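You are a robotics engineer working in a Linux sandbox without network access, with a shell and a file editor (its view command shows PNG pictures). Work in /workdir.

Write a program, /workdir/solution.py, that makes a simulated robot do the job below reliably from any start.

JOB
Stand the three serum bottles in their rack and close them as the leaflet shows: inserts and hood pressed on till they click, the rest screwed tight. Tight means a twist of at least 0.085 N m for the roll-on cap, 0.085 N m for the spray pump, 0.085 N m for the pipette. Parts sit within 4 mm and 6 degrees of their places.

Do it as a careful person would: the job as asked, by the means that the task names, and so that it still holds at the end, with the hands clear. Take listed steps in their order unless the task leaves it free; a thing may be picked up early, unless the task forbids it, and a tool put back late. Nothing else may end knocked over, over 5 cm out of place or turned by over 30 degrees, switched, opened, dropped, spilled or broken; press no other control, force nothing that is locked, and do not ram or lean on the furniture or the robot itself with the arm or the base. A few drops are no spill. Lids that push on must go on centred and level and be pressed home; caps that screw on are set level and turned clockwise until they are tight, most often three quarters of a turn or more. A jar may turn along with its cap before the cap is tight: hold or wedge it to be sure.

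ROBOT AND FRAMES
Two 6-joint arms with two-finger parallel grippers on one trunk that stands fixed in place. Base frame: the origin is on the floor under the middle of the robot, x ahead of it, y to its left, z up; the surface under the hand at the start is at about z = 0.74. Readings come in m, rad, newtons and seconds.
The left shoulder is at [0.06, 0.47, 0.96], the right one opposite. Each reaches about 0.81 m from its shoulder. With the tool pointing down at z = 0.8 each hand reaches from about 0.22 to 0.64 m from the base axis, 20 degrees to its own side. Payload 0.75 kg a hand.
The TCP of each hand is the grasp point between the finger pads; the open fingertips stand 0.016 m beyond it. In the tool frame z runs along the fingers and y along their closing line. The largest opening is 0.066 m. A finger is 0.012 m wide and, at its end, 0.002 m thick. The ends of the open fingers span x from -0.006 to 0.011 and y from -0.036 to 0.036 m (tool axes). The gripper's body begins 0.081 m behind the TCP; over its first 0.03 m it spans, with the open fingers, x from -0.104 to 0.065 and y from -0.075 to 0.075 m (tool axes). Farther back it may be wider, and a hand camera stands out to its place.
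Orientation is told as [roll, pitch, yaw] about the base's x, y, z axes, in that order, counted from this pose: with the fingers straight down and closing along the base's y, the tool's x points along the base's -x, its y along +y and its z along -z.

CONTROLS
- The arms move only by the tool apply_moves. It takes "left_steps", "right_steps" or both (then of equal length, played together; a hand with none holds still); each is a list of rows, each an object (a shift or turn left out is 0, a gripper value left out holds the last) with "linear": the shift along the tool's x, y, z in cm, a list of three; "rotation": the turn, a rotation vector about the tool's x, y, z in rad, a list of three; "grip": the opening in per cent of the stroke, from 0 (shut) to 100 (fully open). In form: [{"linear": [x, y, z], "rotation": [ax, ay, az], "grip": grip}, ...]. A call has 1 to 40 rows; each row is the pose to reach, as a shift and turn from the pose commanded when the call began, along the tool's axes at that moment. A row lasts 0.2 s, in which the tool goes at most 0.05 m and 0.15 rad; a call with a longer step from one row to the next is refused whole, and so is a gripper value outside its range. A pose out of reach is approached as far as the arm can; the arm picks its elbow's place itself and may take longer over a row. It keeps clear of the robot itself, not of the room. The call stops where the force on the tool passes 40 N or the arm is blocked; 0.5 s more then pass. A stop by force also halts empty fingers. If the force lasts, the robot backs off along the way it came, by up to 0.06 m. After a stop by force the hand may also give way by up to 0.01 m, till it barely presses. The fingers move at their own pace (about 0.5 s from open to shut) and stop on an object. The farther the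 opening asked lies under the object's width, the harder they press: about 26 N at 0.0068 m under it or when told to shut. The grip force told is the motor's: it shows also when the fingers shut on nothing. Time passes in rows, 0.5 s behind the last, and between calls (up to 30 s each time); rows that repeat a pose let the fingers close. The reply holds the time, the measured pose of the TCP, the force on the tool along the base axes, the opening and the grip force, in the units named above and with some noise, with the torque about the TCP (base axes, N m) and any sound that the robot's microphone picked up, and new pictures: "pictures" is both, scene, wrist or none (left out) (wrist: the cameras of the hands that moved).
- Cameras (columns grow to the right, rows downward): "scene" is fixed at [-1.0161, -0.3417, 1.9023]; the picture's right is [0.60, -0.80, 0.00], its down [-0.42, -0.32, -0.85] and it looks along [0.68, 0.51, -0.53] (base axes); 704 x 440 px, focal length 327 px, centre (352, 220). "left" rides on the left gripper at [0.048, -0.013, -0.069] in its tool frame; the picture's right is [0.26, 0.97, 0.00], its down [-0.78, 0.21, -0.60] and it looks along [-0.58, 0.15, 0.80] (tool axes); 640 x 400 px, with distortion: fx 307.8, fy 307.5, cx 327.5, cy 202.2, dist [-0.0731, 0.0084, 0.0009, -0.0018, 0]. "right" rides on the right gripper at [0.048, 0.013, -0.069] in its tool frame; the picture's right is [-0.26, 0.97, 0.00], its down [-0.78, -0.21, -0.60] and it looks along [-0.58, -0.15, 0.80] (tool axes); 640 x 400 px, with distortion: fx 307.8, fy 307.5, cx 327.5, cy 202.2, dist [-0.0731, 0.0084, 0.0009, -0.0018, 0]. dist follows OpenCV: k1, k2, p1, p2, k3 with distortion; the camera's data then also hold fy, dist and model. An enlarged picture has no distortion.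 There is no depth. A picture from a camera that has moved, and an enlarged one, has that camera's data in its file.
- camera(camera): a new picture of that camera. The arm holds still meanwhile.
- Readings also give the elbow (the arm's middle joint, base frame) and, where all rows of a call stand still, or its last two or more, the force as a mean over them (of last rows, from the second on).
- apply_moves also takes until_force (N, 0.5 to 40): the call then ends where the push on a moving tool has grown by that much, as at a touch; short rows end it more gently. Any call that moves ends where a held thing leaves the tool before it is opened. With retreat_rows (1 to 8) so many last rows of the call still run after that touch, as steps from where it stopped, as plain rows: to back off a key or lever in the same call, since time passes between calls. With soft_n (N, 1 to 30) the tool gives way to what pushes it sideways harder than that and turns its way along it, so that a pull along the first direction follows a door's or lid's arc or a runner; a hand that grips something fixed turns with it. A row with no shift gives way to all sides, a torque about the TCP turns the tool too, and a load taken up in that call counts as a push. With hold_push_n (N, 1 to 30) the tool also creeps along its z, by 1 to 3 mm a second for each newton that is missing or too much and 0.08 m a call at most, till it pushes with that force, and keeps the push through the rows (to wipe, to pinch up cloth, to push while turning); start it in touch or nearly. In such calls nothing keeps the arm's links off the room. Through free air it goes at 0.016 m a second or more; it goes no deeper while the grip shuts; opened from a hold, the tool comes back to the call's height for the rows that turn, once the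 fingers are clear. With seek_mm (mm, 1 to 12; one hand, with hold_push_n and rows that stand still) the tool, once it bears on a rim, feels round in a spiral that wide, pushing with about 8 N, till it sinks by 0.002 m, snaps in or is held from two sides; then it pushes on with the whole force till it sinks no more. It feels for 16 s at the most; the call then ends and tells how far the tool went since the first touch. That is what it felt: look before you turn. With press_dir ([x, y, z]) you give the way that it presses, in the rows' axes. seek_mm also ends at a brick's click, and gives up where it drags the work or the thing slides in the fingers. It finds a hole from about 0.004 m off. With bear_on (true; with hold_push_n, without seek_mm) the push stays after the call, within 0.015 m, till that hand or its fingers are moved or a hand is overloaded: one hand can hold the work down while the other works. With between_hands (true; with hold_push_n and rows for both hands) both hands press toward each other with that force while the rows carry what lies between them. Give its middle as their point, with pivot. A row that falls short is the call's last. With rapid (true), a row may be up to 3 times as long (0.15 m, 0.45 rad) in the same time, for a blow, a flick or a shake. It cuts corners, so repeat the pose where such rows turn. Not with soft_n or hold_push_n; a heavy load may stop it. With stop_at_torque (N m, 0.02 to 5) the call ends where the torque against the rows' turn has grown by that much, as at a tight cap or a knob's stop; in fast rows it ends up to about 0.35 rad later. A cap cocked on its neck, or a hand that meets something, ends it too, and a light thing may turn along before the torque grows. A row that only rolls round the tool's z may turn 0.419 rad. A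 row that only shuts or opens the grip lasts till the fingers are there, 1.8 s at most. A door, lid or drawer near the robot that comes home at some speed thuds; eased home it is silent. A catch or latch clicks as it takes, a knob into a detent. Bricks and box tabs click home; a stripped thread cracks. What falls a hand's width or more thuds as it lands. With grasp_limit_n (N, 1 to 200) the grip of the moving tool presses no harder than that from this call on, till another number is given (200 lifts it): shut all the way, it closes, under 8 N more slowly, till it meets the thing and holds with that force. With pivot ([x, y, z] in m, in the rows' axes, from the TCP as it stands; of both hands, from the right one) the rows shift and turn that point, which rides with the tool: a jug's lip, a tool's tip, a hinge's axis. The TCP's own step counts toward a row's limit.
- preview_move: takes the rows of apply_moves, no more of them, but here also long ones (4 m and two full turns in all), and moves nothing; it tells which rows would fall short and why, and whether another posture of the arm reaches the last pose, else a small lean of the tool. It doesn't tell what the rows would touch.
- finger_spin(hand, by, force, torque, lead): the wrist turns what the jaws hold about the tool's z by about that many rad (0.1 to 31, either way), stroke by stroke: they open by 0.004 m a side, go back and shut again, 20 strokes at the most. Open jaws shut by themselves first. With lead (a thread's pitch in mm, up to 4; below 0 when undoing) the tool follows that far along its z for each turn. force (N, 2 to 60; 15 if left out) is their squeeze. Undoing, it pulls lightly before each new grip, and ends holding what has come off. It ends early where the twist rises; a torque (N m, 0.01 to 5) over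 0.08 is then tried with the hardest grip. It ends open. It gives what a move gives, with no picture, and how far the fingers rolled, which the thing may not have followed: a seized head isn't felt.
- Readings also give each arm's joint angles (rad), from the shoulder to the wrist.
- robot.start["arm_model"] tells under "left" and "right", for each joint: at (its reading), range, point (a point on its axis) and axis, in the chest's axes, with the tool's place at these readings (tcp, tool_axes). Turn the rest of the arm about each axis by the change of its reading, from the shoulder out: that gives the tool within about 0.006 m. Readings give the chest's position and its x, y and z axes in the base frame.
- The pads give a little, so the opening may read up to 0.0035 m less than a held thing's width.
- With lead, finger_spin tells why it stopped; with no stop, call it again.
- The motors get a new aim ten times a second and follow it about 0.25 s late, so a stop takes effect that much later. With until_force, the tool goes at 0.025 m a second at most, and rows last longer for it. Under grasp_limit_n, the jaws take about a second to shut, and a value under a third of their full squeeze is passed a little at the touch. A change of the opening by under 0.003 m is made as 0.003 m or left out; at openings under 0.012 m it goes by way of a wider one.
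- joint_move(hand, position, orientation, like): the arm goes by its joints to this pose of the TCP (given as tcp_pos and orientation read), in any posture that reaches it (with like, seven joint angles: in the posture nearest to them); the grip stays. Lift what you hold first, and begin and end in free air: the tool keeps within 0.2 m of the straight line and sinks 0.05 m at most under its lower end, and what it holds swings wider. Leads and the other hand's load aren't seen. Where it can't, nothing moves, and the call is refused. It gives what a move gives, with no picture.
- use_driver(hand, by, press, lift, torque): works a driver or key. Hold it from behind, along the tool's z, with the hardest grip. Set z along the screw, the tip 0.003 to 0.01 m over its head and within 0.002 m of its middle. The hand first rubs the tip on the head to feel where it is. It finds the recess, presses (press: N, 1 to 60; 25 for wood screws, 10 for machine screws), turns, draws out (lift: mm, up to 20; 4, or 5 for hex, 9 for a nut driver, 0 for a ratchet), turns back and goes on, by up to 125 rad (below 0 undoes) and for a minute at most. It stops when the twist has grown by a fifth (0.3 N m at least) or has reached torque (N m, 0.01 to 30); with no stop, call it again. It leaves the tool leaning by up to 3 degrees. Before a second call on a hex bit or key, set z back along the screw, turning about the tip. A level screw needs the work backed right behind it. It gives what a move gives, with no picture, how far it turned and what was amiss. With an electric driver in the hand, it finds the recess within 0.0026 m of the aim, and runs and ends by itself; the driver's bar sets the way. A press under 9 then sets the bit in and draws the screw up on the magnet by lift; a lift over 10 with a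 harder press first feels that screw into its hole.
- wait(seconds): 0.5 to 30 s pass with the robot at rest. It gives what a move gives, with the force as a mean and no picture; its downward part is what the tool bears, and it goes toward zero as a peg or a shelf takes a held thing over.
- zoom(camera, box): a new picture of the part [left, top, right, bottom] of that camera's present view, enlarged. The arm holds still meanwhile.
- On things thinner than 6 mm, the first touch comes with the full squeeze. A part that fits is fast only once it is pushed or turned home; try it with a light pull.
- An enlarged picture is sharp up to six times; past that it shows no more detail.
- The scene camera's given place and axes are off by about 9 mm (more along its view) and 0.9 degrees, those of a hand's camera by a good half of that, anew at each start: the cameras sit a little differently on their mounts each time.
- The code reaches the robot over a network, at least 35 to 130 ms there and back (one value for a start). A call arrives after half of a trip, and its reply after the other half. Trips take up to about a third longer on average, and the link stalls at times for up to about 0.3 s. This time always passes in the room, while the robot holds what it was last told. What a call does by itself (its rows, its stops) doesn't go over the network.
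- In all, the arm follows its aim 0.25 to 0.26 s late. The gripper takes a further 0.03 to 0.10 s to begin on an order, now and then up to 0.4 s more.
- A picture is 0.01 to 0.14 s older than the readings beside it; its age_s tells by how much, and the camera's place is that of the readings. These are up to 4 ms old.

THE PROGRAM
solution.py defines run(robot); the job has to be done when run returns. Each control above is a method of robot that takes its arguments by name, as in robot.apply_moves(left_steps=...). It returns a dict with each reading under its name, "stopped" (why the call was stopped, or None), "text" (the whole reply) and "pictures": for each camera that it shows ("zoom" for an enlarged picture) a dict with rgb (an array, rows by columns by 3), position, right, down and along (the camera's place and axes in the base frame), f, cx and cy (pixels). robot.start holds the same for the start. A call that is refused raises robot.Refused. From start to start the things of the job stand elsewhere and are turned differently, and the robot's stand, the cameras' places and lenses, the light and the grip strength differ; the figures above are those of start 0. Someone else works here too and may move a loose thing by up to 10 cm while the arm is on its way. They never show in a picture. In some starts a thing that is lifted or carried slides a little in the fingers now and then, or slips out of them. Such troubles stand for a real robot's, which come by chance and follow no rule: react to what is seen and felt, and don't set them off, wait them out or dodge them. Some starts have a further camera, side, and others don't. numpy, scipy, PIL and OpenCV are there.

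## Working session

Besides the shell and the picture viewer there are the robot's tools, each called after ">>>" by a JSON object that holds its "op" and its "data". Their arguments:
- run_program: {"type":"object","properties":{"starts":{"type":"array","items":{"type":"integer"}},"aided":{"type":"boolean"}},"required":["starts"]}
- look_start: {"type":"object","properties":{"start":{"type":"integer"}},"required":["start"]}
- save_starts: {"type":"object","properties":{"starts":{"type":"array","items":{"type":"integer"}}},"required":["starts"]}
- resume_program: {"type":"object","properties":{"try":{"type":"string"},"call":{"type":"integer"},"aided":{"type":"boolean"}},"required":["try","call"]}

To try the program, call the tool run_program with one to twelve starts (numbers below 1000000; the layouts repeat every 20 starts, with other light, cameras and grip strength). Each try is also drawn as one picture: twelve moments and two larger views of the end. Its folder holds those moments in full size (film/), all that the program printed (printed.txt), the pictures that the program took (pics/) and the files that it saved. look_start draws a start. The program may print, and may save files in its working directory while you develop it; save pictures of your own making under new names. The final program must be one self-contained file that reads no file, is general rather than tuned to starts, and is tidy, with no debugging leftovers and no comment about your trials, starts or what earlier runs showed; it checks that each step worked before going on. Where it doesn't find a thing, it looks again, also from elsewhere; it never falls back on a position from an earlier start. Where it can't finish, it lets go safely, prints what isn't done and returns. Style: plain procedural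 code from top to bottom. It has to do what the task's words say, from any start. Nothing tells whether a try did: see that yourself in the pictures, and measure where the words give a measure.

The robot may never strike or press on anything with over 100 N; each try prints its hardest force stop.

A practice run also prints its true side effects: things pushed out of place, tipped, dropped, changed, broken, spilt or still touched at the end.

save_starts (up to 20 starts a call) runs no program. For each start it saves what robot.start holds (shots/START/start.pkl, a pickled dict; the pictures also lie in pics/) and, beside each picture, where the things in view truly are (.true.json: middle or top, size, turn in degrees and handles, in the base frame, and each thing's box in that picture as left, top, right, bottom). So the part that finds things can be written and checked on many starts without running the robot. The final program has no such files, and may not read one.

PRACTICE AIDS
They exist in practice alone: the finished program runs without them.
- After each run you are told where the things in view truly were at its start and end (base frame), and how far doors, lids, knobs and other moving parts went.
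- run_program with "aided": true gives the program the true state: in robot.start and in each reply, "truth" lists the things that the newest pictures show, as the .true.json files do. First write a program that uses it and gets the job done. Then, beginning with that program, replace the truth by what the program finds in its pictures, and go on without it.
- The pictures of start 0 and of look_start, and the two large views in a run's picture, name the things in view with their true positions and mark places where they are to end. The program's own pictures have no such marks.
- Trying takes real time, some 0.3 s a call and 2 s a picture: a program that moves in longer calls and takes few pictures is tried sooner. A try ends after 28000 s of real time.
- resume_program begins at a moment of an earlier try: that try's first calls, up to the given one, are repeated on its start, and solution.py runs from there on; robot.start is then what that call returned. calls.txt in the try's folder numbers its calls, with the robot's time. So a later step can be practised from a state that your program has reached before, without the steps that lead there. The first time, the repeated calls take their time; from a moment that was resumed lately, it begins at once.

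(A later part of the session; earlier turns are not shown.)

>>> {"op": "run_program", "data": {"starts": [152,153,155,156,157,158,159,160,165,167], "aided": true}}

```text
start 152: the program ran to its end; ended at 5194 s after 2424 calls; force stops 0; side effects: none; picture: runs/045_start152/film.png
truly, at the start (base frame, m): bottle rack middle [0.566, -0.173, 0.757], turned 82.0 degrees; lemon serum bottle middle [0.422, 0.101, 0.776], turned 71.0 degrees; rose serum bottle middle [0.464, -0.031, 0.776], turned 75.0 degrees; turmeric serum bottle middle [0.324, -0.013, 0.776], turned -37.0 degrees; roller ball middle [0.301, -0.174, 0.749], turned -108.0 degrees; roll-on cap middle [0.545, 0.001, 0.753], turned -139.0 degrees; spray pump middle [0.407, -0.13, 0.753], turned 27.0 degrees; pump hood middle [0.474, 0.056, 0.753], turned 152.0 degrees; neck wiper middle [0.343, -0.244, 0.746], turned 61.0 degrees; pipette middle [0.403, -0.04, 0.753], turned -65.0 degrees; honey pot middle [0.35, 0.165, 0.766], turned -90.0 degrees; flour pot middle [0.44, 0.165, 0.763], turned -90.0 degrees; pipette block middle [0.46, -0.34, 0.766], turned -90.0 degrees; juice beaker middle [0.35, 0.245, 0.765], turned -90.0 degrees; cork stopper middle [0.525, 0.165, 0.75], turned -90.0 degrees; strainer middle [0.45, 0.245, 0.75], turned -90.0 degrees
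truly, at the end (base frame, m): bottle rack middle [0.565, -0.173, 0.757], turned 82.0 degrees; lemon serum bottle middle [0.557, -0.232, 0.788], turned 169.0 degrees; rose serum bottle middle [0.565, -0.173, 0.788], turned -11.0 degrees; turmeric serum bottle middle [0.574, -0.113, 0.788], turned -101.0 degrees; roll-on cap middle [0.557, -0.232, 0.827], turned -155.0 degrees; spray pump middle [0.565, -0.173, 0.807], turned 85.0 degrees; pump hood middle [0.535, -0.124, 0.786], turned -144.0 degrees; pipette middle [0.574, -0.113, 0.811], turned 99.0 degrees; stirring spoon middle [0.331, 0.54, 0.761], turned -90.0 degrees; spoon rest middle [0.33, 0.545, 0.747], turned -90.0 degrees; pipette block middle [0.46, -0.34, 0.766], turned -90.0 degrees; mask board middle [0.475, 0.45, 0.76], turned -90.0 degrees; juice beaker middle [0.35, 0.245, 0.765], turned -90.0 degrees; strainer middle [0.45, 0.245, 0.75], turned -90.0 degrees; honey pot middle [0.35, 0.165, 0.766], turned -90.0 degrees; paste bowl middle [0.445, 0.69, 0.764], turned -90.0 degrees
The rose has slipped (test).
The lemon has slipped (test).
The turmeric has slipped (test).
The roller has slipped (test).
The wiper has slipped (test).
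The wiper does not sit in its place.
The wiper cannot be put in its place as it is held.
The wiper has slipped out of the fingers.
The cap has slipped (test).
The cap has slipped out of the fingers.
The cap is tight, at about 0.28 N m.
The pump has slipped (test).
The pump is tight, at about 0.34 N m.
The hood has slipped (test).
The hood can neither be taken nor pushed clear.
The hood can neither be taken nor pushed clear.
The hood can neither be taken nor pushed clear.
The hood can neither be taken nor pushed clear.
FAILED hood
The pipette has slipped (test).
The pipette is tight, at about 0.35 N m.

start 153: the program ran to its end; ended at 5775 s after 2390 calls; force stops 0; side effects: sr pump on the floor; picture: runs/045_start153/film.png
truly, at the start (base frame, m): bottle rack middle [0.47, -0.17, 0.757], turned -90.0 degrees; lemon serum bottle middle [0.346, -0.404, 0.776], turned 173.0 degrees; rose serum bottle middle [0.55, -0.019, 0.776], turned -32.0 degrees; turmeric serum bottle middle [0.367, -0.184, 0.776], turned -89.0 degrees; roller ball middle [0.337, 0.02, 0.749], turned 174.0 degrees; roll-on cap middle [0.553, -0.157, 0.753], turned -8.0 degrees; spray pump middle [0.377, -0.277, 0.753], turned 2.0 degrees; pump hood middle [0.565, -0.309, 0.753], turned 110.0 degrees; neck wiper middle [0.306, -0.038, 0.746], turned 157.0 degrees; pipette middle [0.291, -0.26, 0.753], turned -72.0 degrees; pipette block middle [0.46, -0.34, 0.766], turned -90.0 degrees; honey pot middle [0.35, 0.165, 0.766], turned -90.0 degrees; flour pot middle [0.44, 0.165, 0.763], turned -90.0 degrees; juice beaker middle [0.35, 0.245, 0.765], turned -90.0 degrees; cork stopper middle [0.525, 0.165, 0.75], turned -90.0 degrees; strainer middle [0.45,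 0.245, 0.75], turned -90.0 degrees
truly, at the end (base frame, m): bottle rack middle [0.47, -0.17, 0.757], turned -90.0 degrees; lemon serum bottle middle [0.47, -0.11, 0.788], turned 88.0 degrees; rose serum bottle middle [0.469, -0.17, 0.788], turned 90.0 degrees; turmeric serum bottle middle [0.47, -0.23, 0.788], turned -93.0 degrees; roll-on cap middle [0.47, -0.11, 0.827], turned 120.0 degrees; spray pump middle [0.874, -0.245, 0.012], turned -79.0 degrees; pump hood middle [0.588, -0.309, 0.753], turned 111.0 degrees; pipette middle [0.47, -0.23, 0.811], turned -9.0 degrees; stirring spoon middle [0.331, 0.54, 0.761], turned -90.0 degrees; cut lemon middle [0.325, 0.35, 0.757], turned -90.0 degrees; pipette block middle [0.458, -0.349, 0.766], turned -86.0 degrees; spoon rest middle [0.33, 0.545, 0.747], turned -90.0 degrees; mask board middle [0.475, 0.45, 0.76], turned -90.0 degrees; juice beaker middle [0.35, 0.245, 0.765], turned -90.0 degrees; strainer middle [0.45, 0.245, 0.75], turned -90.0 degrees; honey pot middle [0.35, 0.165, 0.766], turned -90.0 degrees
The rose has slipped (test).
The lemon has slipped (test).
The pump was not found.
The turmeric has slipped (test).
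The roller has slipped (test).
The wiper has slipped (test).
The cap has slipped (test).
The cap is tight, at about 0.31 N m.
The pump was not found.
The pump was not found.
The pump was not found.
The pump was not found.
The pump was not found.
FAILED pump
The pipette has slipped (test).
The pipette is tight, at about 0.33 N m.

start 155: the program ran to its end; ended at 5070 s after 2324 calls; force stops 0; side effects: none; picture: runs/045_start155/film.png
truly, at the start (base frame, m): bottle rack middle [0.483, -0.123, 0.757], turned -85.0 degrees; lemon serum bottle middle [0.402, 0.033, 0.776], turned 77.0 degrees; rose serum bottle middle [0.35, -0.248, 0.776], turned 102.0 degrees; turmeric serum bottle middle [0.518, 0.048, 0.776], turned 39.0 degrees; roller ball middle [0.297, 0.001, 0.749], turned -121.0 degrees; roll-on cap middle [0.53, -0.275, 0.753], turned -117.0 degrees; spray pump middle [0.368, -0.13, 0.753], turned 58.0 degrees; pump hood middle [0.324, -0.327, 0.753], turned 76.0 degrees; pipette middle [0.326, -0.385, 0.753], turned 8.0 degrees; honey pot middle [0.35, 0.165, 0.766], turned -90.0 degrees; flour pot middle [0.44, 0.165, 0.763], turned -90.0 degrees; pipette block middle [0.46, -0.34, 0.766], turned -90.0 degrees; juice beaker middle [0.35, 0.245, 0.765], turned -90.0 degrees; cork stopper middle [0.525, 0.165, 0.75], turned -90.0 degrees; strainer middle [0.45, 0.245, 0.75], turned -90.0 degrees; serum leaflet middle [0.711, -0.044, 0.873], turned -99.0 degrees
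truly, at the end (base frame, m): bottle rack middle [0.482, -0.123, 0.757], turned -85.0 degrees; lemon serum bottle middle [0.477, -0.063, 0.788], turned -178.0 degrees; rose serum bottle middle [0.483, -0.122, 0.788], turned 94.0 degrees; turmeric serum bottle middle [0.487, -0.183, 0.788], turned -178.0 degrees; roll-on cap middle [0.477, -0.063, 0.827], turned 17.0 degrees; spray pump middle [0.483, -0.122, 0.807], turned -137.0 degrees; pump hood middle [0.483, -0.122, 0.841], turned 157.0 degrees; neck wiper middle [0.438, -0.15, 0.747], turned 32.0 degrees; pipette middle [0.487, -0.183, 0.811], turned -167.0 degrees; pipette block middle [0.46, -0.34, 0.766], turned -90.0 degrees; mask board middle [0.475, 0.45, 0.76], turned -90.0 degrees; juice beaker middle [0.35, 0.245, 0.765], turned -90.0 degrees; strainer middle [0.45, 0.245, 0.75], turned -90.0 degrees; honey pot middle [0.35, 0.165, 0.766], turned -90.0 degrees; paste bowl middle [0.445, 0.69, 0.764], turned -90.0 degrees; round brush middle [0.575, 0.663, 0.81], turned -90.0 degrees
The rose has slipped (test).
The lemon has slipped (test).
The turmeric has slipped out of the fingers.
The turmeric has slipped (test).
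The roller has slipped (test).
The wiper has slipped (test).
The wiper can neither be taken nor pushed clear.
The wiper can neither be taken nor pushed clear.
The wiper can neither be taken nor pushed clear.
The wiper can neither be taken nor pushed clear.
FAILED wiper
The cap has slipped (test).
The cap is tight, at about 0.27 N m.
The pump has slipped (test).
The pump is tight, at about 0.35 N m.
The hood has slipped (test).
The pipette has slipped (test).
The pipette is tight, at about 0.34 N m.

start 156: the program ran to its end; ended at 6523 s after 2616 calls; force stops 0; side effects: none; picture: runs/045_start156/film.png
truly, at the start (base frame, m): bottle rack middle [0.471, -0.193, 0.757], turned -92.0 degrees; lemon serum bottle middle [0.321, -0.041, 0.776], turned -89.0 degrees; rose serum bottle middle [0.46, 0.046, 0.776], turned 27.0 degrees; turmeric serum bottle middle [0.564, -0.036, 0.776], turned -17.0 degrees; roller ball middle [0.591, -0.21, 0.749], turned -44.0 degrees; roll-on cap middle [0.395, -0.113, 0.753], turned -26.0 degrees; spray pump middle [0.32, -0.242, 0.753], turned -41.0 degrees; pump hood middle [0.599, -0.148, 0.753], turned -92.0 degrees; neck wiper middle [0.41, -0.035, 0.746], turned 128.0 degrees; pipette middle [0.449, -0.45, 0.753], turned 122.0 degrees; honey pot middle [0.35, 0.165, 0.766], turned -90.0 degrees; flour pot middle [0.44, 0.165, 0.763], turned -90.0 degrees; cork stopper middle [0.525, 0.165, 0.75], turned -90.0 degrees; juice beaker middle [0.35, 0.245, 0.765], turned -90.0 degrees; strainer middle [0.45, 0.245, 0.75], turned -90.0 degrees; pipette block middle [0.46, -0.34, 0.766], turned -90.0 degrees
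truly, at the end (base frame, m): bottle rack middle [0.471, -0.193, 0.757], turned -92.0 degrees; lemon serum bottle middle [0.473, -0.134, 0.788], turned -2.0 degrees; rose serum bottle middle [0.471, -0.193, 0.788], turned -3.0 degrees; turmeric serum bottle middle [0.469, -0.253, 0.788], turned -94.0 degrees; roller ball middle [0.473, -0.134, 0.828], turned 59.0 degrees; roll-on cap middle [0.128, -0.111, 0.058], turned 130.0 degrees; spray pump middle [0.471, -0.193, 0.807], turned 97.0 degrees; pump hood middle [0.471, -0.193, 0.841], turned 107.0 degrees; neck wiper middle [0.469, -0.253, 0.822], turned -41.0 degrees; pipette middle [0.469, -0.253, 0.811], turned -143.0 degrees; stirring spoon middle [0.331, 0.54, 0.761], turned -90.0 degrees; pipette block middle [0.46, -0.34, 0.766], turned -90.0 degrees; spoon rest middle [0.33, 0.545, 0.747], turned -90.0 degrees; mask board middle [0.475, 0.45, 0.76], turned -90.0 degrees; juice beaker middle [0.35, 0.245, 0.765], turned -90.0 degrees; strainer middle [0.45, 0.245, 0.75], turned -90.0 degrees
The rose has slipped (test).
The lemon has slipped (test).
The turmeric has slipped (test).
The pump was not found.
The roller has slipped (test).
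The wiper has slipped (test).
The cap was not found.
The cap was not found.
The cap was not found.
The cap was not found.
The cap was not found.
The cap was not found.
FAILED cap
The pump has slipped (test).
The pump is tight, at about 0.33 N m.
The hood has slipped (test).
The pipette has slipped (test).
The pipette is tight, at about 0.35 N m.

start 157: the program ran to its end; ended at 6997 s after 2466 calls; force stops 3, the hardest at 62 N; side effects: sr cap on the floor; picture: runs/045_start157/film.png
truly, at the start (base frame, m): bottle rack middle [0.498, -0.195, 0.757], turned -180.0 degrees; lemon serum bottle middle [0.536, -0.1, 0.776], turned 70.0 degrees; rose serum bottle middle [0.434, -0.078, 0.776], turned 113.0 degrees; turmeric serum bottle middle [0.315, -0.174, 0.776], turned -17.0 degrees; roller ball middle [0.313, -0.098, 0.749], turned -145.0 degrees; roll-on cap middle [0.427, -0.45, 0.753], turned 115.0 degrees; spray pump middle [0.34, -0.239, 0.753], turned 169.0 degrees; pump hood middle [0.439, 0.013, 0.753], turned -54.0 degrees; neck wiper middle [0.291, 0.05, 0.746], turned -169.0 degrees; pipette middle [0.516, -0.015, 0.753], turned 93.0 degrees; pipette block middle [0.46, -0.34, 0.766], turned -90.0 degrees; honey pot middle [0.35, 0.165, 0.766], turned -90.0 degrees; flour pot middle [0.44, 0.165, 0.763], turned -90.0 degrees; juice beaker middle [0.35, 0.245, 0.765], turned -90.0 degrees; cork stopper middle [0.525, 0.165, 0.75], turned -90.0 degrees; strainer middle [0.45, 0.245, 0.75], turned -90.0 degrees
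truly, at the end (base frame, m): 
The rose has slipped (test).
The rose has slipped out of the fingers.
The right arm was stopped: stopped in row 3 (right hand): the force on the tool passed its limit at 56 n (the readings are from after the stop); the commanded pose is now the measured one.
The right arm was stopped: stopped in row 3 (right hand): the force on the tool passed its limit at 62 n (the readings are from after the stop); the commanded pose is now the measured one.
The right arm was stopped: stopped in row 4 (right hand): the force on the tool passed its limit at 58 n (the readings are from after the stop); the commanded pose is now the measured one.
FAILED rose
The lemon has slipped (test).
The lemon has slipped out of the fingers.
The turmeric has slipped (test).
There is no clear way for the right arm.
The roller has slipped (test).
The roller can neither be taken nor pushed clear.
The wiper has slipped (test).
The cap has slipped (test).
The cap was not found.
The fingers missed the cap.
The cap was not found.
The cap was not found.
FAILED cap
The pipette has slipped (test).
The pipette was not found.
The pipette was not found.
The pipette was not found.
The pipette was not found.
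FAILED pipette

start 158: the program ran to its end; ended at 4452 s after 2102 calls; force stops 0; side effects: none; picture: runs/045_start158/film.png
truly, at the start (base frame, m): bottle rack middle [0.468, 0.055, 0.757], turned 178.0 degrees; lemon serum bottle middle [0.308, -0.312, 0.776], turned -6.0 degrees; rose serum bottle middle [0.382, -0.136, 0.776], turned 46.0 degrees; turmeric serum bottle middle [0.36, -0.031, 0.776], turned 40.0 degrees; roller ball middle [0.25, 0.016, 0.749], turned -49.0 degrees; roll-on cap middle [0.466, -0.166, 0.753], turned 160.0 degrees; spray pump middle [0.302, -0.202, 0.753], turned 137.0 degrees; pump hood middle [0.452, -0.103, 0.753], turned -47.0 degrees; neck wiper middle [0.395, -0.263, 0.746], turned -124.0 degrees; pipette middle [0.516, -0.244, 0.753], turned 29.0 degrees; pipette block middle [0.41, -0.34, 0.766], turned -90.0 degrees; honey pot middle [0.3, 0.165, 0.766], turned -90.0 degrees; flour pot middle [0.39, 0.165, 0.763], turned -90.0 degrees; juice beaker middle [0.3, 0.245, 0.765], turned -90.0 degrees; serum leaflet middle [0.716, -0.214, 0.873], turned -99.0 degrees; strainer middle [0.4, 0.245, 0.75], turned -90.0 degrees
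truly, at the end (base frame, m): bottle rack middle [0.468, 0.056, 0.757], turned 178.0 degrees; lemon serum bottle middle [0.528, 0.053, 0.788], turned 175.0 degrees; rose serum bottle middle [0.468, 0.056, 0.788], turned -3.0 degrees; turmeric serum bottle middle [0.408, 0.058, 0.788], turned 85.0 degrees; roll-on cap middle [0.528, 0.053, 0.827], turned -146.0 degrees; spray pump middle [0.468, 0.056, 0.807], turned 50.0 degrees; pump hood middle [0.468, 0.056, 0.841], turned 122.0 degrees; pipette middle [0.408, 0.058, 0.811], turned -178.0 degrees; stirring spoon middle [0.281, 0.54, 0.761], turned -90.0 degrees; pipette block middle [0.41, -0.34, 0.766], turned -90.0 degrees; cut lemon middle [0.275, 0.35, 0.757], turned -90.0 degrees; mask board middle [0.425, 0.45, 0.76], turned -90.0 degrees; spoon rest middle [0.28, 0.545, 0.747], turned -90.0 degrees; juice beaker middle [0.3, 0.245, 0.765], turned -90.0 degrees; strainer middle [0.4, 0.245, 0.75], turned -90.0 degrees; reamer cone middle [0.5, 0.245, 0.764], turned -90.0 degrees
The rose has slipped (test).
The lemon has slipped (test).
There is no clear way for the right arm.
There is no clear way for the right arm.
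The turmeric has slipped (test).
The roller has slipped (test).
The wiper has slipped (test).
The cap has slipped (test).
The cap is tight, at about 0.34 N m.
The pump has slipped (test).
The pump is tight, at about 0.35 N m.
The hood has slipped (test).
The pipette has slipped (test).
The pipette is tight, at about 0.34 N m.

start 159: the program ran to its end; ended at 4197 s after 1945 calls; force stops 0; side effects: none; picture: runs/045_start159/film.png
truly, at the start (base frame, m): bottle rack middle [0.47, -0.22, 0.757], turned -90.0 degrees; lemon serum bottle middle [0.434, -0.064, 0.776], turned 53.0 degrees; rose serum bottle middle [0.513, -0.006, 0.776], turned 110.0 degrees; turmeric serum bottle middle [0.379, -0.157, 0.776], turned -64.0 degrees; roller ball middle [0.429, 0.024, 0.749], turned 134.0 degrees; roll-on cap middle [0.545, -0.323, 0.753], turned 114.0 degrees; spray pump middle [0.321, -0.248, 0.753], turned -67.0 degrees; pump hood middle [0.577, -0.204, 0.753], turned -36.0 degrees; neck wiper middle [0.325, -0.062, 0.746], turned -54.0 degrees; pipette middle [0.366, -0.504, 0.753], turned -57.0 degrees; honey pot middle [0.35, 0.115, 0.766], turned -90.0 degrees; flour pot middle [0.44, 0.115, 0.763], turned -90.0 degrees; pipette block middle [0.46, -0.39, 0.766], turned -90.0 degrees; juice beaker middle [0.35, 0.195, 0.765], turned -90.0 degrees; cork stopper middle [0.525, 0.115, 0.75], turned -90.0 degrees; strainer middle [0.45, 0.195, 0.75], turned -90.0 degrees
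truly, at the end (base frame, m): bottle rack middle [0.47, -0.22, 0.757], turned -90.0 degrees; lemon serum bottle middle [0.47, -0.16, 0.788], turned 178.0 degrees; rose serum bottle middle [0.47, -0.22, 0.788], turned -2.0 degrees; turmeric serum bottle middle [0.47, -0.28, 0.788], turned 178.0 degrees; roller ball middle [0.47, -0.16, 0.828], turned -50.0 degrees; roll-on cap middle [0.47, -0.16, 0.827], turned -69.0 degrees; spray pump middle [0.47, -0.22, 0.807], turned -84.0 degrees; pump hood middle [0.47, -0.22, 0.841], turned -21.0 degrees; pipette middle [0.47, -0.28, 0.811], turned 154.0 degrees; stirring spoon middle [0.331, 0.49, 0.761], turned -90.0 degrees; spoon rest middle [0.33, 0.495, 0.747], turned -90.0 degrees; pipette block middle [0.467, -0.39, 0.766], turned -91.0 degrees; cut lemon middle [0.325, 0.3, 0.757], turned -90.0 degrees; mask board middle [0.475, 0.4, 0.76], turned -90.0 degrees; juice beaker middle [0.35, 0.195, 0.765], turned -90.0 degrees; paste bowl middle [0.445, 0.64, 0.764], turned -90.0 degrees
The rose has slipped (test).
The lemon has slipped (test).
The turmeric has slipped (test).
The roller has slipped (test).
The wiper has slipped (test).
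The cap has slipped (test).
The cap is tight, at about 0.28 N m.
The pump has slipped (test).
The pump is tight, at about 0.32 N m.
The hood has slipped (test).
The pipette has slipped (test).
The pipette is tight, at about 0.30 N m.

start 160: the program ran to its end; ended at 6704 s after 3121 calls; force stops 0; side effects: sr ball on the floor; sr ball does not stay where it was left; picture: runs/045_start160/film.png
truly, at the start (base frame, m): bottle rack middle [0.594, -0.198, 0.757], turned 148.0 degrees; lemon serum bottle middle [0.571, 0.103, 0.776], turned -77.0 degrees; rose serum bottle middle [0.456, -0.215, 0.776], turned 6.0 degrees; turmeric serum bottle middle [0.576, -0.033, 0.776], turned 145.0 degrees; roller ball middle [0.435, -0.26, 0.749], turned 10.0 degrees; roll-on cap middle [0.515, -0.024, 0.753], turned 141.0 degrees; spray pump middle [0.399, -0.103, 0.753], turned 169.0 degrees; pump hood middle [0.403, -0.329, 0.753], turned -41.0 degrees; neck wiper middle [0.399, 0.027, 0.746], turned -159.0 degrees; pipette middle [0.653, -0.415, 0.753], turned 30.0 degrees; honey pot middle [0.45, 0.165, 0.766], turned -90.0 degrees; flour pot middle [0.54, 0.165, 0.763], turned -90.0 degrees; juice beaker middle [0.45, 0.245, 0.765], turned -90.0 degrees; pipette block middle [0.56, -0.34, 0.766], turned -90.0 degrees; strainer middle [0.55, 0.245, 0.75], turned -90.0 degrees; cork stopper middle [0.625, 0.165, 0.75], turned -90.0 degrees
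truly, at the end (base frame, m): bottle rack middle [0.647, -0.209, 0.757], turned 148.0 degrees; lemon serum bottle middle [0.698, -0.241, 0.788], turned -125.0 degrees; rose serum bottle middle [0.647, -0.21, 0.788], turned 148.0 degrees; turmeric serum bottle middle [0.597, -0.177, 0.788], turned -35.0 degrees; roll-on cap middle [0.698, -0.241, 0.827], turned -47.0 degrees; spray pump middle [0.647, -0.21, 0.807], turned -113.0 degrees; pump hood middle [0.647, -0.21, 0.841], turned 137.0 degrees; pipette middle [0.597, -0.177, 0.811], turned 62.0 degrees; spoon rest middle [0.43, 0.545, 0.747], turned -90.0 degrees; juice beaker middle [0.452, 0.249, 0.765], turned -87.0 degrees; pipette block middle [0.56, -0.34, 0.766], turned -90.0 degrees; mask board middle [0.575, 0.45, 0.76], turned -90.0 degrees
The rose has slipped (test).
The rose cannot be put in its place as it is held.
The lemon has slipped (test).
The turmeric has slipped (test).
The roller has slipped (test).
The roller was not found.
The roller can neither be taken nor pushed clear.
The roller was not found.
The roller was not found.
FAILED roller
The wiper has slipped (test).
The cap has slipped out of the fingers.
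The cap has slipped (test).
The cap is tight, at about 0.31 N m.
The pump has slipped (test).
The pump is tight, at about 0.35 N m.
The hood has slipped (test).
The pipette has slipped (test).
The pipette is tight, at about 0.31 N m.

start 165: the program ran to its end; ended at 7124 s after 2791 calls; force stops 0; side effects: sr pipette on the floor; picture: runs/045_start165/film.png
truly, at the start (base frame, m): bottle rack middle [0.483, -0.101, 0.757], turned -104.0 degrees; lemon serum bottle middle [0.308, -0.215, 0.776], turned -90.0 degrees; rose serum bottle middle [0.583, 0.021, 0.776], turned -120.0 degrees; turmeric serum bottle middle [0.473, -0.263, 0.776], turned 2.0 degrees; roller ball middle [0.368, -0.004, 0.749], turned 139.0 degrees; roll-on cap middle [0.394, -0.422, 0.753], turned 158.0 degrees; spray pump middle [0.341, -0.118, 0.753], turned -133.0 degrees; pump hood middle [0.327, 0.059, 0.753], turned -77.0 degrees; neck wiper middle [0.383, -0.211, 0.746], turned -8.0 degrees; pipette middle [0.37, -0.273, 0.753], turned -13.0 degrees; pipette block middle [0.46, -0.34, 0.766], turned -90.0 degrees; honey pot middle [0.35, 0.165, 0.766], turned -90.0 degrees; flour pot middle [0.44, 0.165, 0.763], turned -90.0 degrees; juice beaker middle [0.35, 0.245, 0.765], turned -90.0 degrees; cork stopper middle [0.525, 0.165, 0.75], turned -90.0 degrees; strainer middle [0.45, 0.245, 0.75], turned -90.0 degrees
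truly, at the end (base frame, m): bottle rack middle [0.483, -0.102, 0.757], turned -104.0 degrees; lemon serum bottle middle [0.498, -0.043, 0.788], turned -17.0 degrees; rose serum bottle middle [0.484, -0.102, 0.788], turned 166.0 degrees; turmeric serum bottle middle [0.469, -0.159, 0.788], turned -14.0 degrees; roll-on cap middle [0.498, -0.043, 0.827], turned 27.0 degrees; spray pump middle [0.491, -0.343, 0.804], turned 142.0 degrees; neck wiper middle [0.469, -0.159, 0.822], turned -141.0 degrees; stirring spoon middle [0.331, 0.54, 0.761], turned -90.0 degrees; cut lemon middle [0.325, 0.35, 0.757], turned -90.0 degrees; pipette block middle [0.461, -0.345, 0.766], turned -85.0 degrees; spoon rest middle [0.33, 0.545, 0.747], turned -90.0 degrees; mask board middle [0.475, 0.45, 0.76], turned -90.0 degrees; juice beaker middle [0.35, 0.245, 0.765], turned -90.0 degrees; strainer middle [0.45, 0.245, 0.75], turned -90.0 degrees; honey pot middle [0.35, 0.165, 0.766], turned -90.0 degrees; paste bowl middle [0.445, 0.69, 0.764], turned -90.0 degrees
The rose has slipped (test).
The lemon has slipped (test).
The lemon has slid too far in the fingers.
The lemon has slipped out of the fingers.
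The turmeric has slipped (test).
The pipette was not found.
The roller has slipped (test).
The wiper has slipped (test).
The cap has slipped (test).
The cap is tight, at about 0.32 N m.
The pump has slipped (test).
The pump was not found.
The pump was not found.
The pump was not found.
The pump was not found.
FAILED pump
The pipette was not found.
The pipette was not found.
The pipette was not found.
The pipette was not found.
The pipette was not found.
FAILED pipette

start 167: the program ran to its end; ended at 5943 s after 2519 calls; force stops 0; side effects: none; picture: runs/045_start167/film.png
truly, at the start (base frame, m): bottle rack middle [0.57, -0.235, 0.757], turned -87.0 degrees; lemon serum bottle middle [0.44, -0.201, 0.776], turned -62.0 degrees; rose serum bottle middle [0.531, 0.057, 0.776], turned 154.0 degrees; turmeric serum bottle middle [0.592, -0.005, 0.776], turned -41.0 degrees; roller ball middle [0.496, -0.264, 0.749], turned 144.0 degrees; roll-on cap middle [0.417, -0.457, 0.753], turned 102.0 degrees; spray pump middle [0.428, -0.103, 0.753], turned -65.0 degrees; neck wiper middle [0.501, -0.136, 0.746], turned 101.0 degrees; pipette middle [0.675, -0.305, 0.753], turned 28.0 degrees; pipette block middle [0.56, -0.39, 0.766], turned -90.0 degrees; honey pot middle [0.45, 0.115, 0.766], turned -90.0 degrees; juice beaker middle [0.45, 0.195, 0.765], turned -90.0 degrees; flour pot middle [0.54, 0.115, 0.763], turned -90.0 degrees; strainer middle [0.55, 0.195, 0.75], turned -90.0 degrees; cut lemon middle [0.425, 0.3, 0.757], turned -90.0 degrees; cork stopper middle [0.625, 0.115, 0.75], turned -90.0 degrees
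truly, at the end (base frame, m): bottle rack middle [0.57, -0.236, 0.757], turned -87.0 degrees; lemon serum bottle middle [0.567, -0.176, 0.788], turned 180.0 degrees; rose serum bottle middle [0.57, -0.235, 0.788], turned 91.0 degrees; turmeric serum bottle middle [0.573, -0.296, 0.788], turned 0.0 degrees; roller ball middle [0.525, -0.277, 0.748], turned 162.0 degrees; roll-on cap middle [0.567, -0.176, 0.827], turned -154.0 degrees; spray pump middle [0.57, -0.235, 0.807], turned 173.0 degrees; pump hood middle [0.57, -0.235, 0.841], turned 63.0 degrees; pipette middle [0.573, -0.296, 0.811], turned 73.0 degrees; stirring spoon middle [0.431, 0.49, 0.761], turned -90.0 degrees; spoon rest middle [0.43, 0.495, 0.747], turned -90.0 degrees; cut lemon middle [0.425, 0.3, 0.757], turned -90.0 degrees; pipette block middle [0.56, -0.39, 0.766], turned -90.0 degrees; mask board middle [0.575, 0.4, 0.76], turned -90.0 degrees; juice beaker middle [0.45, 0.195, 0.765], turned -90.0 degrees; paste bowl middle [0.545, 0.64, 0.764], turned -90.0 degrees
The rose has slipped (test).
The lemon has slipped (test).
The turmeric has slipped (test).
The turmeric was not found.
The turmeric was not found.
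The turmeric was not found.
The roller can neither be taken nor pushed clear.
The roller can neither be taken nor pushed clear.
The roller can neither be taken nor pushed clear.
The roller can neither be taken nor pushed clear.
The roller can neither be taken nor pushed clear.
FAILED roller
The wiper is no longer where it was.
The wiper has slipped (test).
The cap has slipped (test).
The cap is tight, at about 0.31 N m.
The pump has slipped (test).
The pump is tight, at about 0.35 N m.
The hood has slipped (test).
The pipette has slipped (test).
The pipette is tight, at about 0.34 N m.
```

```bash
cd /workdir; echo == 157; grep -E "^#[0-9]+ (DROPPED|TROUBLE|find|inspect|shove|relay|direct|approach)" runs/045_start157/notes.txt | awk '{i=substr($1,2)+0; if (i>140 && i<330) print}' | cut -c1-135; echo == 160; grep -E "^#[0-9]+ (anchor|shove|TROUBLE|DROPPED)" runs/045_start160/notes.txt | grep -v test | cut -c1-150 | head -30
```

```text
== 157
#146 inspect rose 0.84 1.00 [430.3,-81.7,741.1] [-0.0,-0.0,1.0] ros@[434,-78,776] y113 t0
#146 direct rose 0.18 right -0.00
#149 approach rose 0.78 [429.7,-81.9,740.6]
#151 approach rose 0.79 [429.6,-81.6,740.1]
#161 DROPPED rose ros@[432,11,756] y-7 t90
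#161 TROUBLE the rose has slipped (test) 
#183 find rose 1 1.02 [424.2,-27.1,756.2] ros@[432,11,756] y-7 t90
#192 inspect rose 0.81 1.00 [424.6,-28.4,756.8] [0.1,1.0,-0.0] ros@[432,11,756] y-7 t90
#201 inspect hood 0.00 0.69 [432.0,10.0,738.5] [-0.0,0.0,1.0] hoo@[406,39,753] y-62 t0
#221 find hood 1 1.04 [402.8,35.1,740.4] hoo@[406,39,753] y-62 t0
#232 inspect hood 0.93 1.00 [401.7,34.7,741.5] [-0.0,-0.0,1.0] hoo@[406,39,753] y-62 t0
#244 inspect pipette 0.95 0.82 [515.2,-66.6,753.2] [-0.1,1.0,0.0] pip@[516,-15,753] y93 t90
#244 relay rose inf None None
#244 direct rose inf None False
#244 relay rose 3.8 right [326.2,-509.8,757.4]
#248 approach rose 0.84 [424.2,-28.0,756.6]
#250 approach rose 0.87 [424.0,-28.0,756.8]
#280 inspect rose 0.91 1.00 [328.9,-509.3,757.5] [0.1,1.0,-0.0] ros@[339,-471,756] y-6 t90
#280 relay rose 1.29 right [318.0,-501.0,741.4]
#284 approach rose 0.90 [328.7,-509.7,757.3]
#286 approach rose 0.91 [328.5,-509.7,757.2]
#312 inspect rose 0.86 1.00 [317.9,-500.4,741.0] [0.0,0.0,1.0] ros@[324,-498,776] y91 t0
#312 direct rose 0.21 right -0.00
#315 approach rose 0.80 [317.4,-500.7,741.0]
#317 approach rose 0.81 [317.4,-500.6,740.8]
#321 TROUBLE the rose has slipped out of the fingers 
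== 160
#161 DROPPED rose ros@[484,-247,756] y-44 t90
#378 anchor right 0.83 [54.9,-10.5,0.1,12.9] 2 rac@[649,-208,757] y149 t0
#378 TROUBLE the rose cannot be put in its place as it is held 
#508 DROPPED lemon lem@[619,-54,756] y52 t90
#771 DROPPED turmeric tur@[548,-235,756] y26 t90
#926 DROPPED roller rol@[221,-204,6] y133 t180
#1005 shove roller left [462.8,132.0,761.7] [-52.0,30.0,0.0] 17.2 
#1204 TROUBLE the roller was not found 
#1247 TROUBLE the roller can neither be taken nor pushed clear 
#1413 TROUBLE the roller was not found 
#1525 TROUBLE the roller was not found 
#1554 DROPPED wiper wip@[503,-192,746] y43 t180
#1698 TROUBLE the cap has slipped out of the fingers 
#1741 DROPPED cap cap@[403,-112,753] y63 t90
#2269 DROPPED pump pum@[460,-479,757] y-45 t105
#2280 anchor right 0.81 [-2.2,-1.2,-0.1,-15.4] 2 rac@[648,-209,757] y148 t0
#2365 anchor right 0.80 [-0.1,-0.2,0.2,0.7] 3 rac@[648,-209,757] y148 t0
#2617 DROPPED hood hoo@[433,-182,752] y-7 t90
#2786 DROPPED pipette pip@[477,-279,752] y-144 t90
```

```bash
cd /workdir; ls; wc -l src/*.py; cat dev/n.sh
```

```text
__pycache__
build.py
clean.py
clean_v040.py
clean_v043.py
dev
lay.py
mont.py
pics
runs
shots
solution.py
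src
src_v030
src_v033
src_v035
src_v036
src_v037
src_v039
src_v040
src_v042
src_v043
src_v045
start0
ctx5: run 030: start 3 whole job OK (25 min real, 1004 calls). Bottles catch 18.4 mm above home when >0.6 off centre (invisible step) -> must get below 14 before letting go.
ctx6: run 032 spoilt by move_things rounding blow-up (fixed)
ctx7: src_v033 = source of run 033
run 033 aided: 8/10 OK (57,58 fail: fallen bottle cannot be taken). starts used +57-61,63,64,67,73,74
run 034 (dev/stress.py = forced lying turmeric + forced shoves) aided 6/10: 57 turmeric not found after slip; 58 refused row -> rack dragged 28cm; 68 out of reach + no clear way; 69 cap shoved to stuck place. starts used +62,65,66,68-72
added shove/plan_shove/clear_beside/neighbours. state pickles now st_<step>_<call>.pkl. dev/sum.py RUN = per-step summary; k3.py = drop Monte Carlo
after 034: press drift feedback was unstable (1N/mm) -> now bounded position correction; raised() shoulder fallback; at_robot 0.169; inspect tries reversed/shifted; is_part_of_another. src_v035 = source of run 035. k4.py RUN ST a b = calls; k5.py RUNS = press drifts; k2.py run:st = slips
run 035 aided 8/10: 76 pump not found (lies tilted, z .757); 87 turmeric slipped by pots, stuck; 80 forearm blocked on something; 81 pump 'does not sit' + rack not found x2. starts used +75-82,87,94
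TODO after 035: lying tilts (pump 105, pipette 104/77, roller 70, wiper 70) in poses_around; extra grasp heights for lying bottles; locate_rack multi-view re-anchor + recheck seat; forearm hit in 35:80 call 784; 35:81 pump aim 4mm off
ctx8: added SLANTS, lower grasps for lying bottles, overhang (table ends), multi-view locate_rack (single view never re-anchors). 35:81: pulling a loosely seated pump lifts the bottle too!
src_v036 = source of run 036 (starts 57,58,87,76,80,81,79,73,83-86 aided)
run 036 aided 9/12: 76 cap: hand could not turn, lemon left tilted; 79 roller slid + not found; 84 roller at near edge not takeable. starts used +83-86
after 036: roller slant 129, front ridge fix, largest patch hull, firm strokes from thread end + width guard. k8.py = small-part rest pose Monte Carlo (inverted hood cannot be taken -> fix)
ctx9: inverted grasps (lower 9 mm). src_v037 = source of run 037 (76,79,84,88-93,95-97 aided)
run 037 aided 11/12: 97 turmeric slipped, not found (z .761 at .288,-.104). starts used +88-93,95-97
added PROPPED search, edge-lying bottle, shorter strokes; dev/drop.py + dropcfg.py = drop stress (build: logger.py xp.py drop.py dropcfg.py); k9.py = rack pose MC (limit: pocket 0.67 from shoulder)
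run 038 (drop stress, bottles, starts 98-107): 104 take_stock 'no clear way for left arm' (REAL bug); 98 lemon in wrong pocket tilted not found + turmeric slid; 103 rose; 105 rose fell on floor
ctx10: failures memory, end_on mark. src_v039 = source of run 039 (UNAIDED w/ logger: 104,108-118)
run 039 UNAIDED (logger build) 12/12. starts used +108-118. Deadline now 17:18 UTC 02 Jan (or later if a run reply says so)
clean.py = final stripped build + lint
src_v040/clean_v040.py = CLEAN build, run 040 (119-130)
run 040 CLEAN unaided 12/12 (119-130). solution.py == clean_v040.py
FOUND: thread stop at 720 deg rel; v040 often stops 5-14 deg short (lag noise) -> twist may be <0.085. Must tighten to the stop. m14.py RUNS = total rel rotation (aided)
new screw (twist_felt, is_tight). run 041 = aided over-tightening test (dev/over.py) on 111,114,112,108
041: no cracks; at 26 N cap slips at c~0.2 (erratic), pump/pipette 0.25-0.33; 26 N does reach the stop; long slipping turns the rack -> criterion = turned angle + sustained twist
ctx11: src_v042 = new screw (last firm stroke); run 042 aided
run 042 aided 8/8, all threads at stop 719-722. src_v043/clean_v043.py = CLEAN build w/ twist print, run 043 (131-142)
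run 043 CLEAN unaided 12/12 by print (131-142); solution.py == clean_v043.py
043:134 leaflet drawing taken for hood -> search_rounds, likeness fallback. run 044 = small-part drop stress (aided, 143-154). solution.py is a DEV build now; last good clean = clean_v043.py
run 044: 60 forced small-part drops, 13 own failures (+3 hoods after lost pump); starts used +131-151,154
ctx11: cap end-for-end mistakes (6/132 looks) -> shade_within; sway in plan_shove; PROPPED inspect needs 0.6; search_rounds
   312 src/a_core.py
   430 src/b_vision.py
   272 src/c_motion.py
    97 src/d_calibrate.py
   301 src/e_find.py
   224 src/f_handle.py
   456 src/g_steps.py
   222 src/h_close.py
  2314 total
#!/bin/bash
# n.sh RUN START [from] [to]  -> notes without rack/stack lines
f=$(printf '/workdir/runs/%03d_start%s/notes.txt' $1 $2)
awk -v a=${3:-0} -v b=${4:-99999} '{n=substr($1,2)+0; if(n>=a&&n<=b) print}' $f | grep -Ev "${SKIP:- (rack|stack|approach) }" | cut -c1-170
```

```bash
cd /workdir/dev; ./n.sh 45 157 315 420 | head -120
```

```text
#321 TROUBLE the rose has slipped out of the fingers 
#324 STEP rose
#342 find rose 1 0.93 [342.1,-537.3,757.1] ros@[340,-517,756] y27 t90
#352 inspect rose 0.86 1.00 [317.7,-487.7,758.7] [0.4,-0.9,-0.0] ros@[340,-517,756] y27 t90
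#352 relay rose 2.47 right [333.0,-480.0,741.4]
#358 stopped stopped in row 3 (right hand): the force on the tool passed its limit at 56 N (the readings are from after the stop); the commanded pose is now the measured 
#358 TROUBLE the right arm was stopped: stopped in row 3 (right hand): the force on the tool passed its limit at 56 N (the readings are from after the stop); the commande
#361 STEP rose
#370 inspect rose 0.88 1.00 [319.0,-487.1,757.8] [0.4,-0.9,-0.0] ros@[341,-516,756] y27 t90
#370 relay rose 2.55 right [333.0,-471.0,741.4]
#377 stopped stopped in row 3 (right hand): the force on the tool passed its limit at 62 N (the readings are from after the stop); the commanded pose is now the measured 
#377 TROUBLE the right arm was stopped: stopped in row 3 (right hand): the force on the tool passed its limit at 62 N (the readings are from after the stop); the commande
#380 STEP rose
#390 inspect rose 0.82 1.00 [320.1,-486.4,756.4] [0.4,-0.9,0.0] ros@[343,-516,756] y27 t90
#390 relay rose 2.42 right [435.0,-72.0,741.4]
#397 stopped stopped in row 4 (right hand): the force on the tool passed its limit at 58 N (the readings are from after the stop); the commanded pose is now the measured 
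#397 TROUBLE the right arm was stopped: stopped in row 4 (right hand): the force on the tool passed its limit at 58 N (the readings are from after the stop); the commande
#400 STEP lemon
#411 inspect lemon 0.84 0.98 [531.9,-104.1,741.5] [-0.0,0.0,1.0] lem@[536,-100,776] y70 t0
#411 direct lemon 0.63 right -9.0
```

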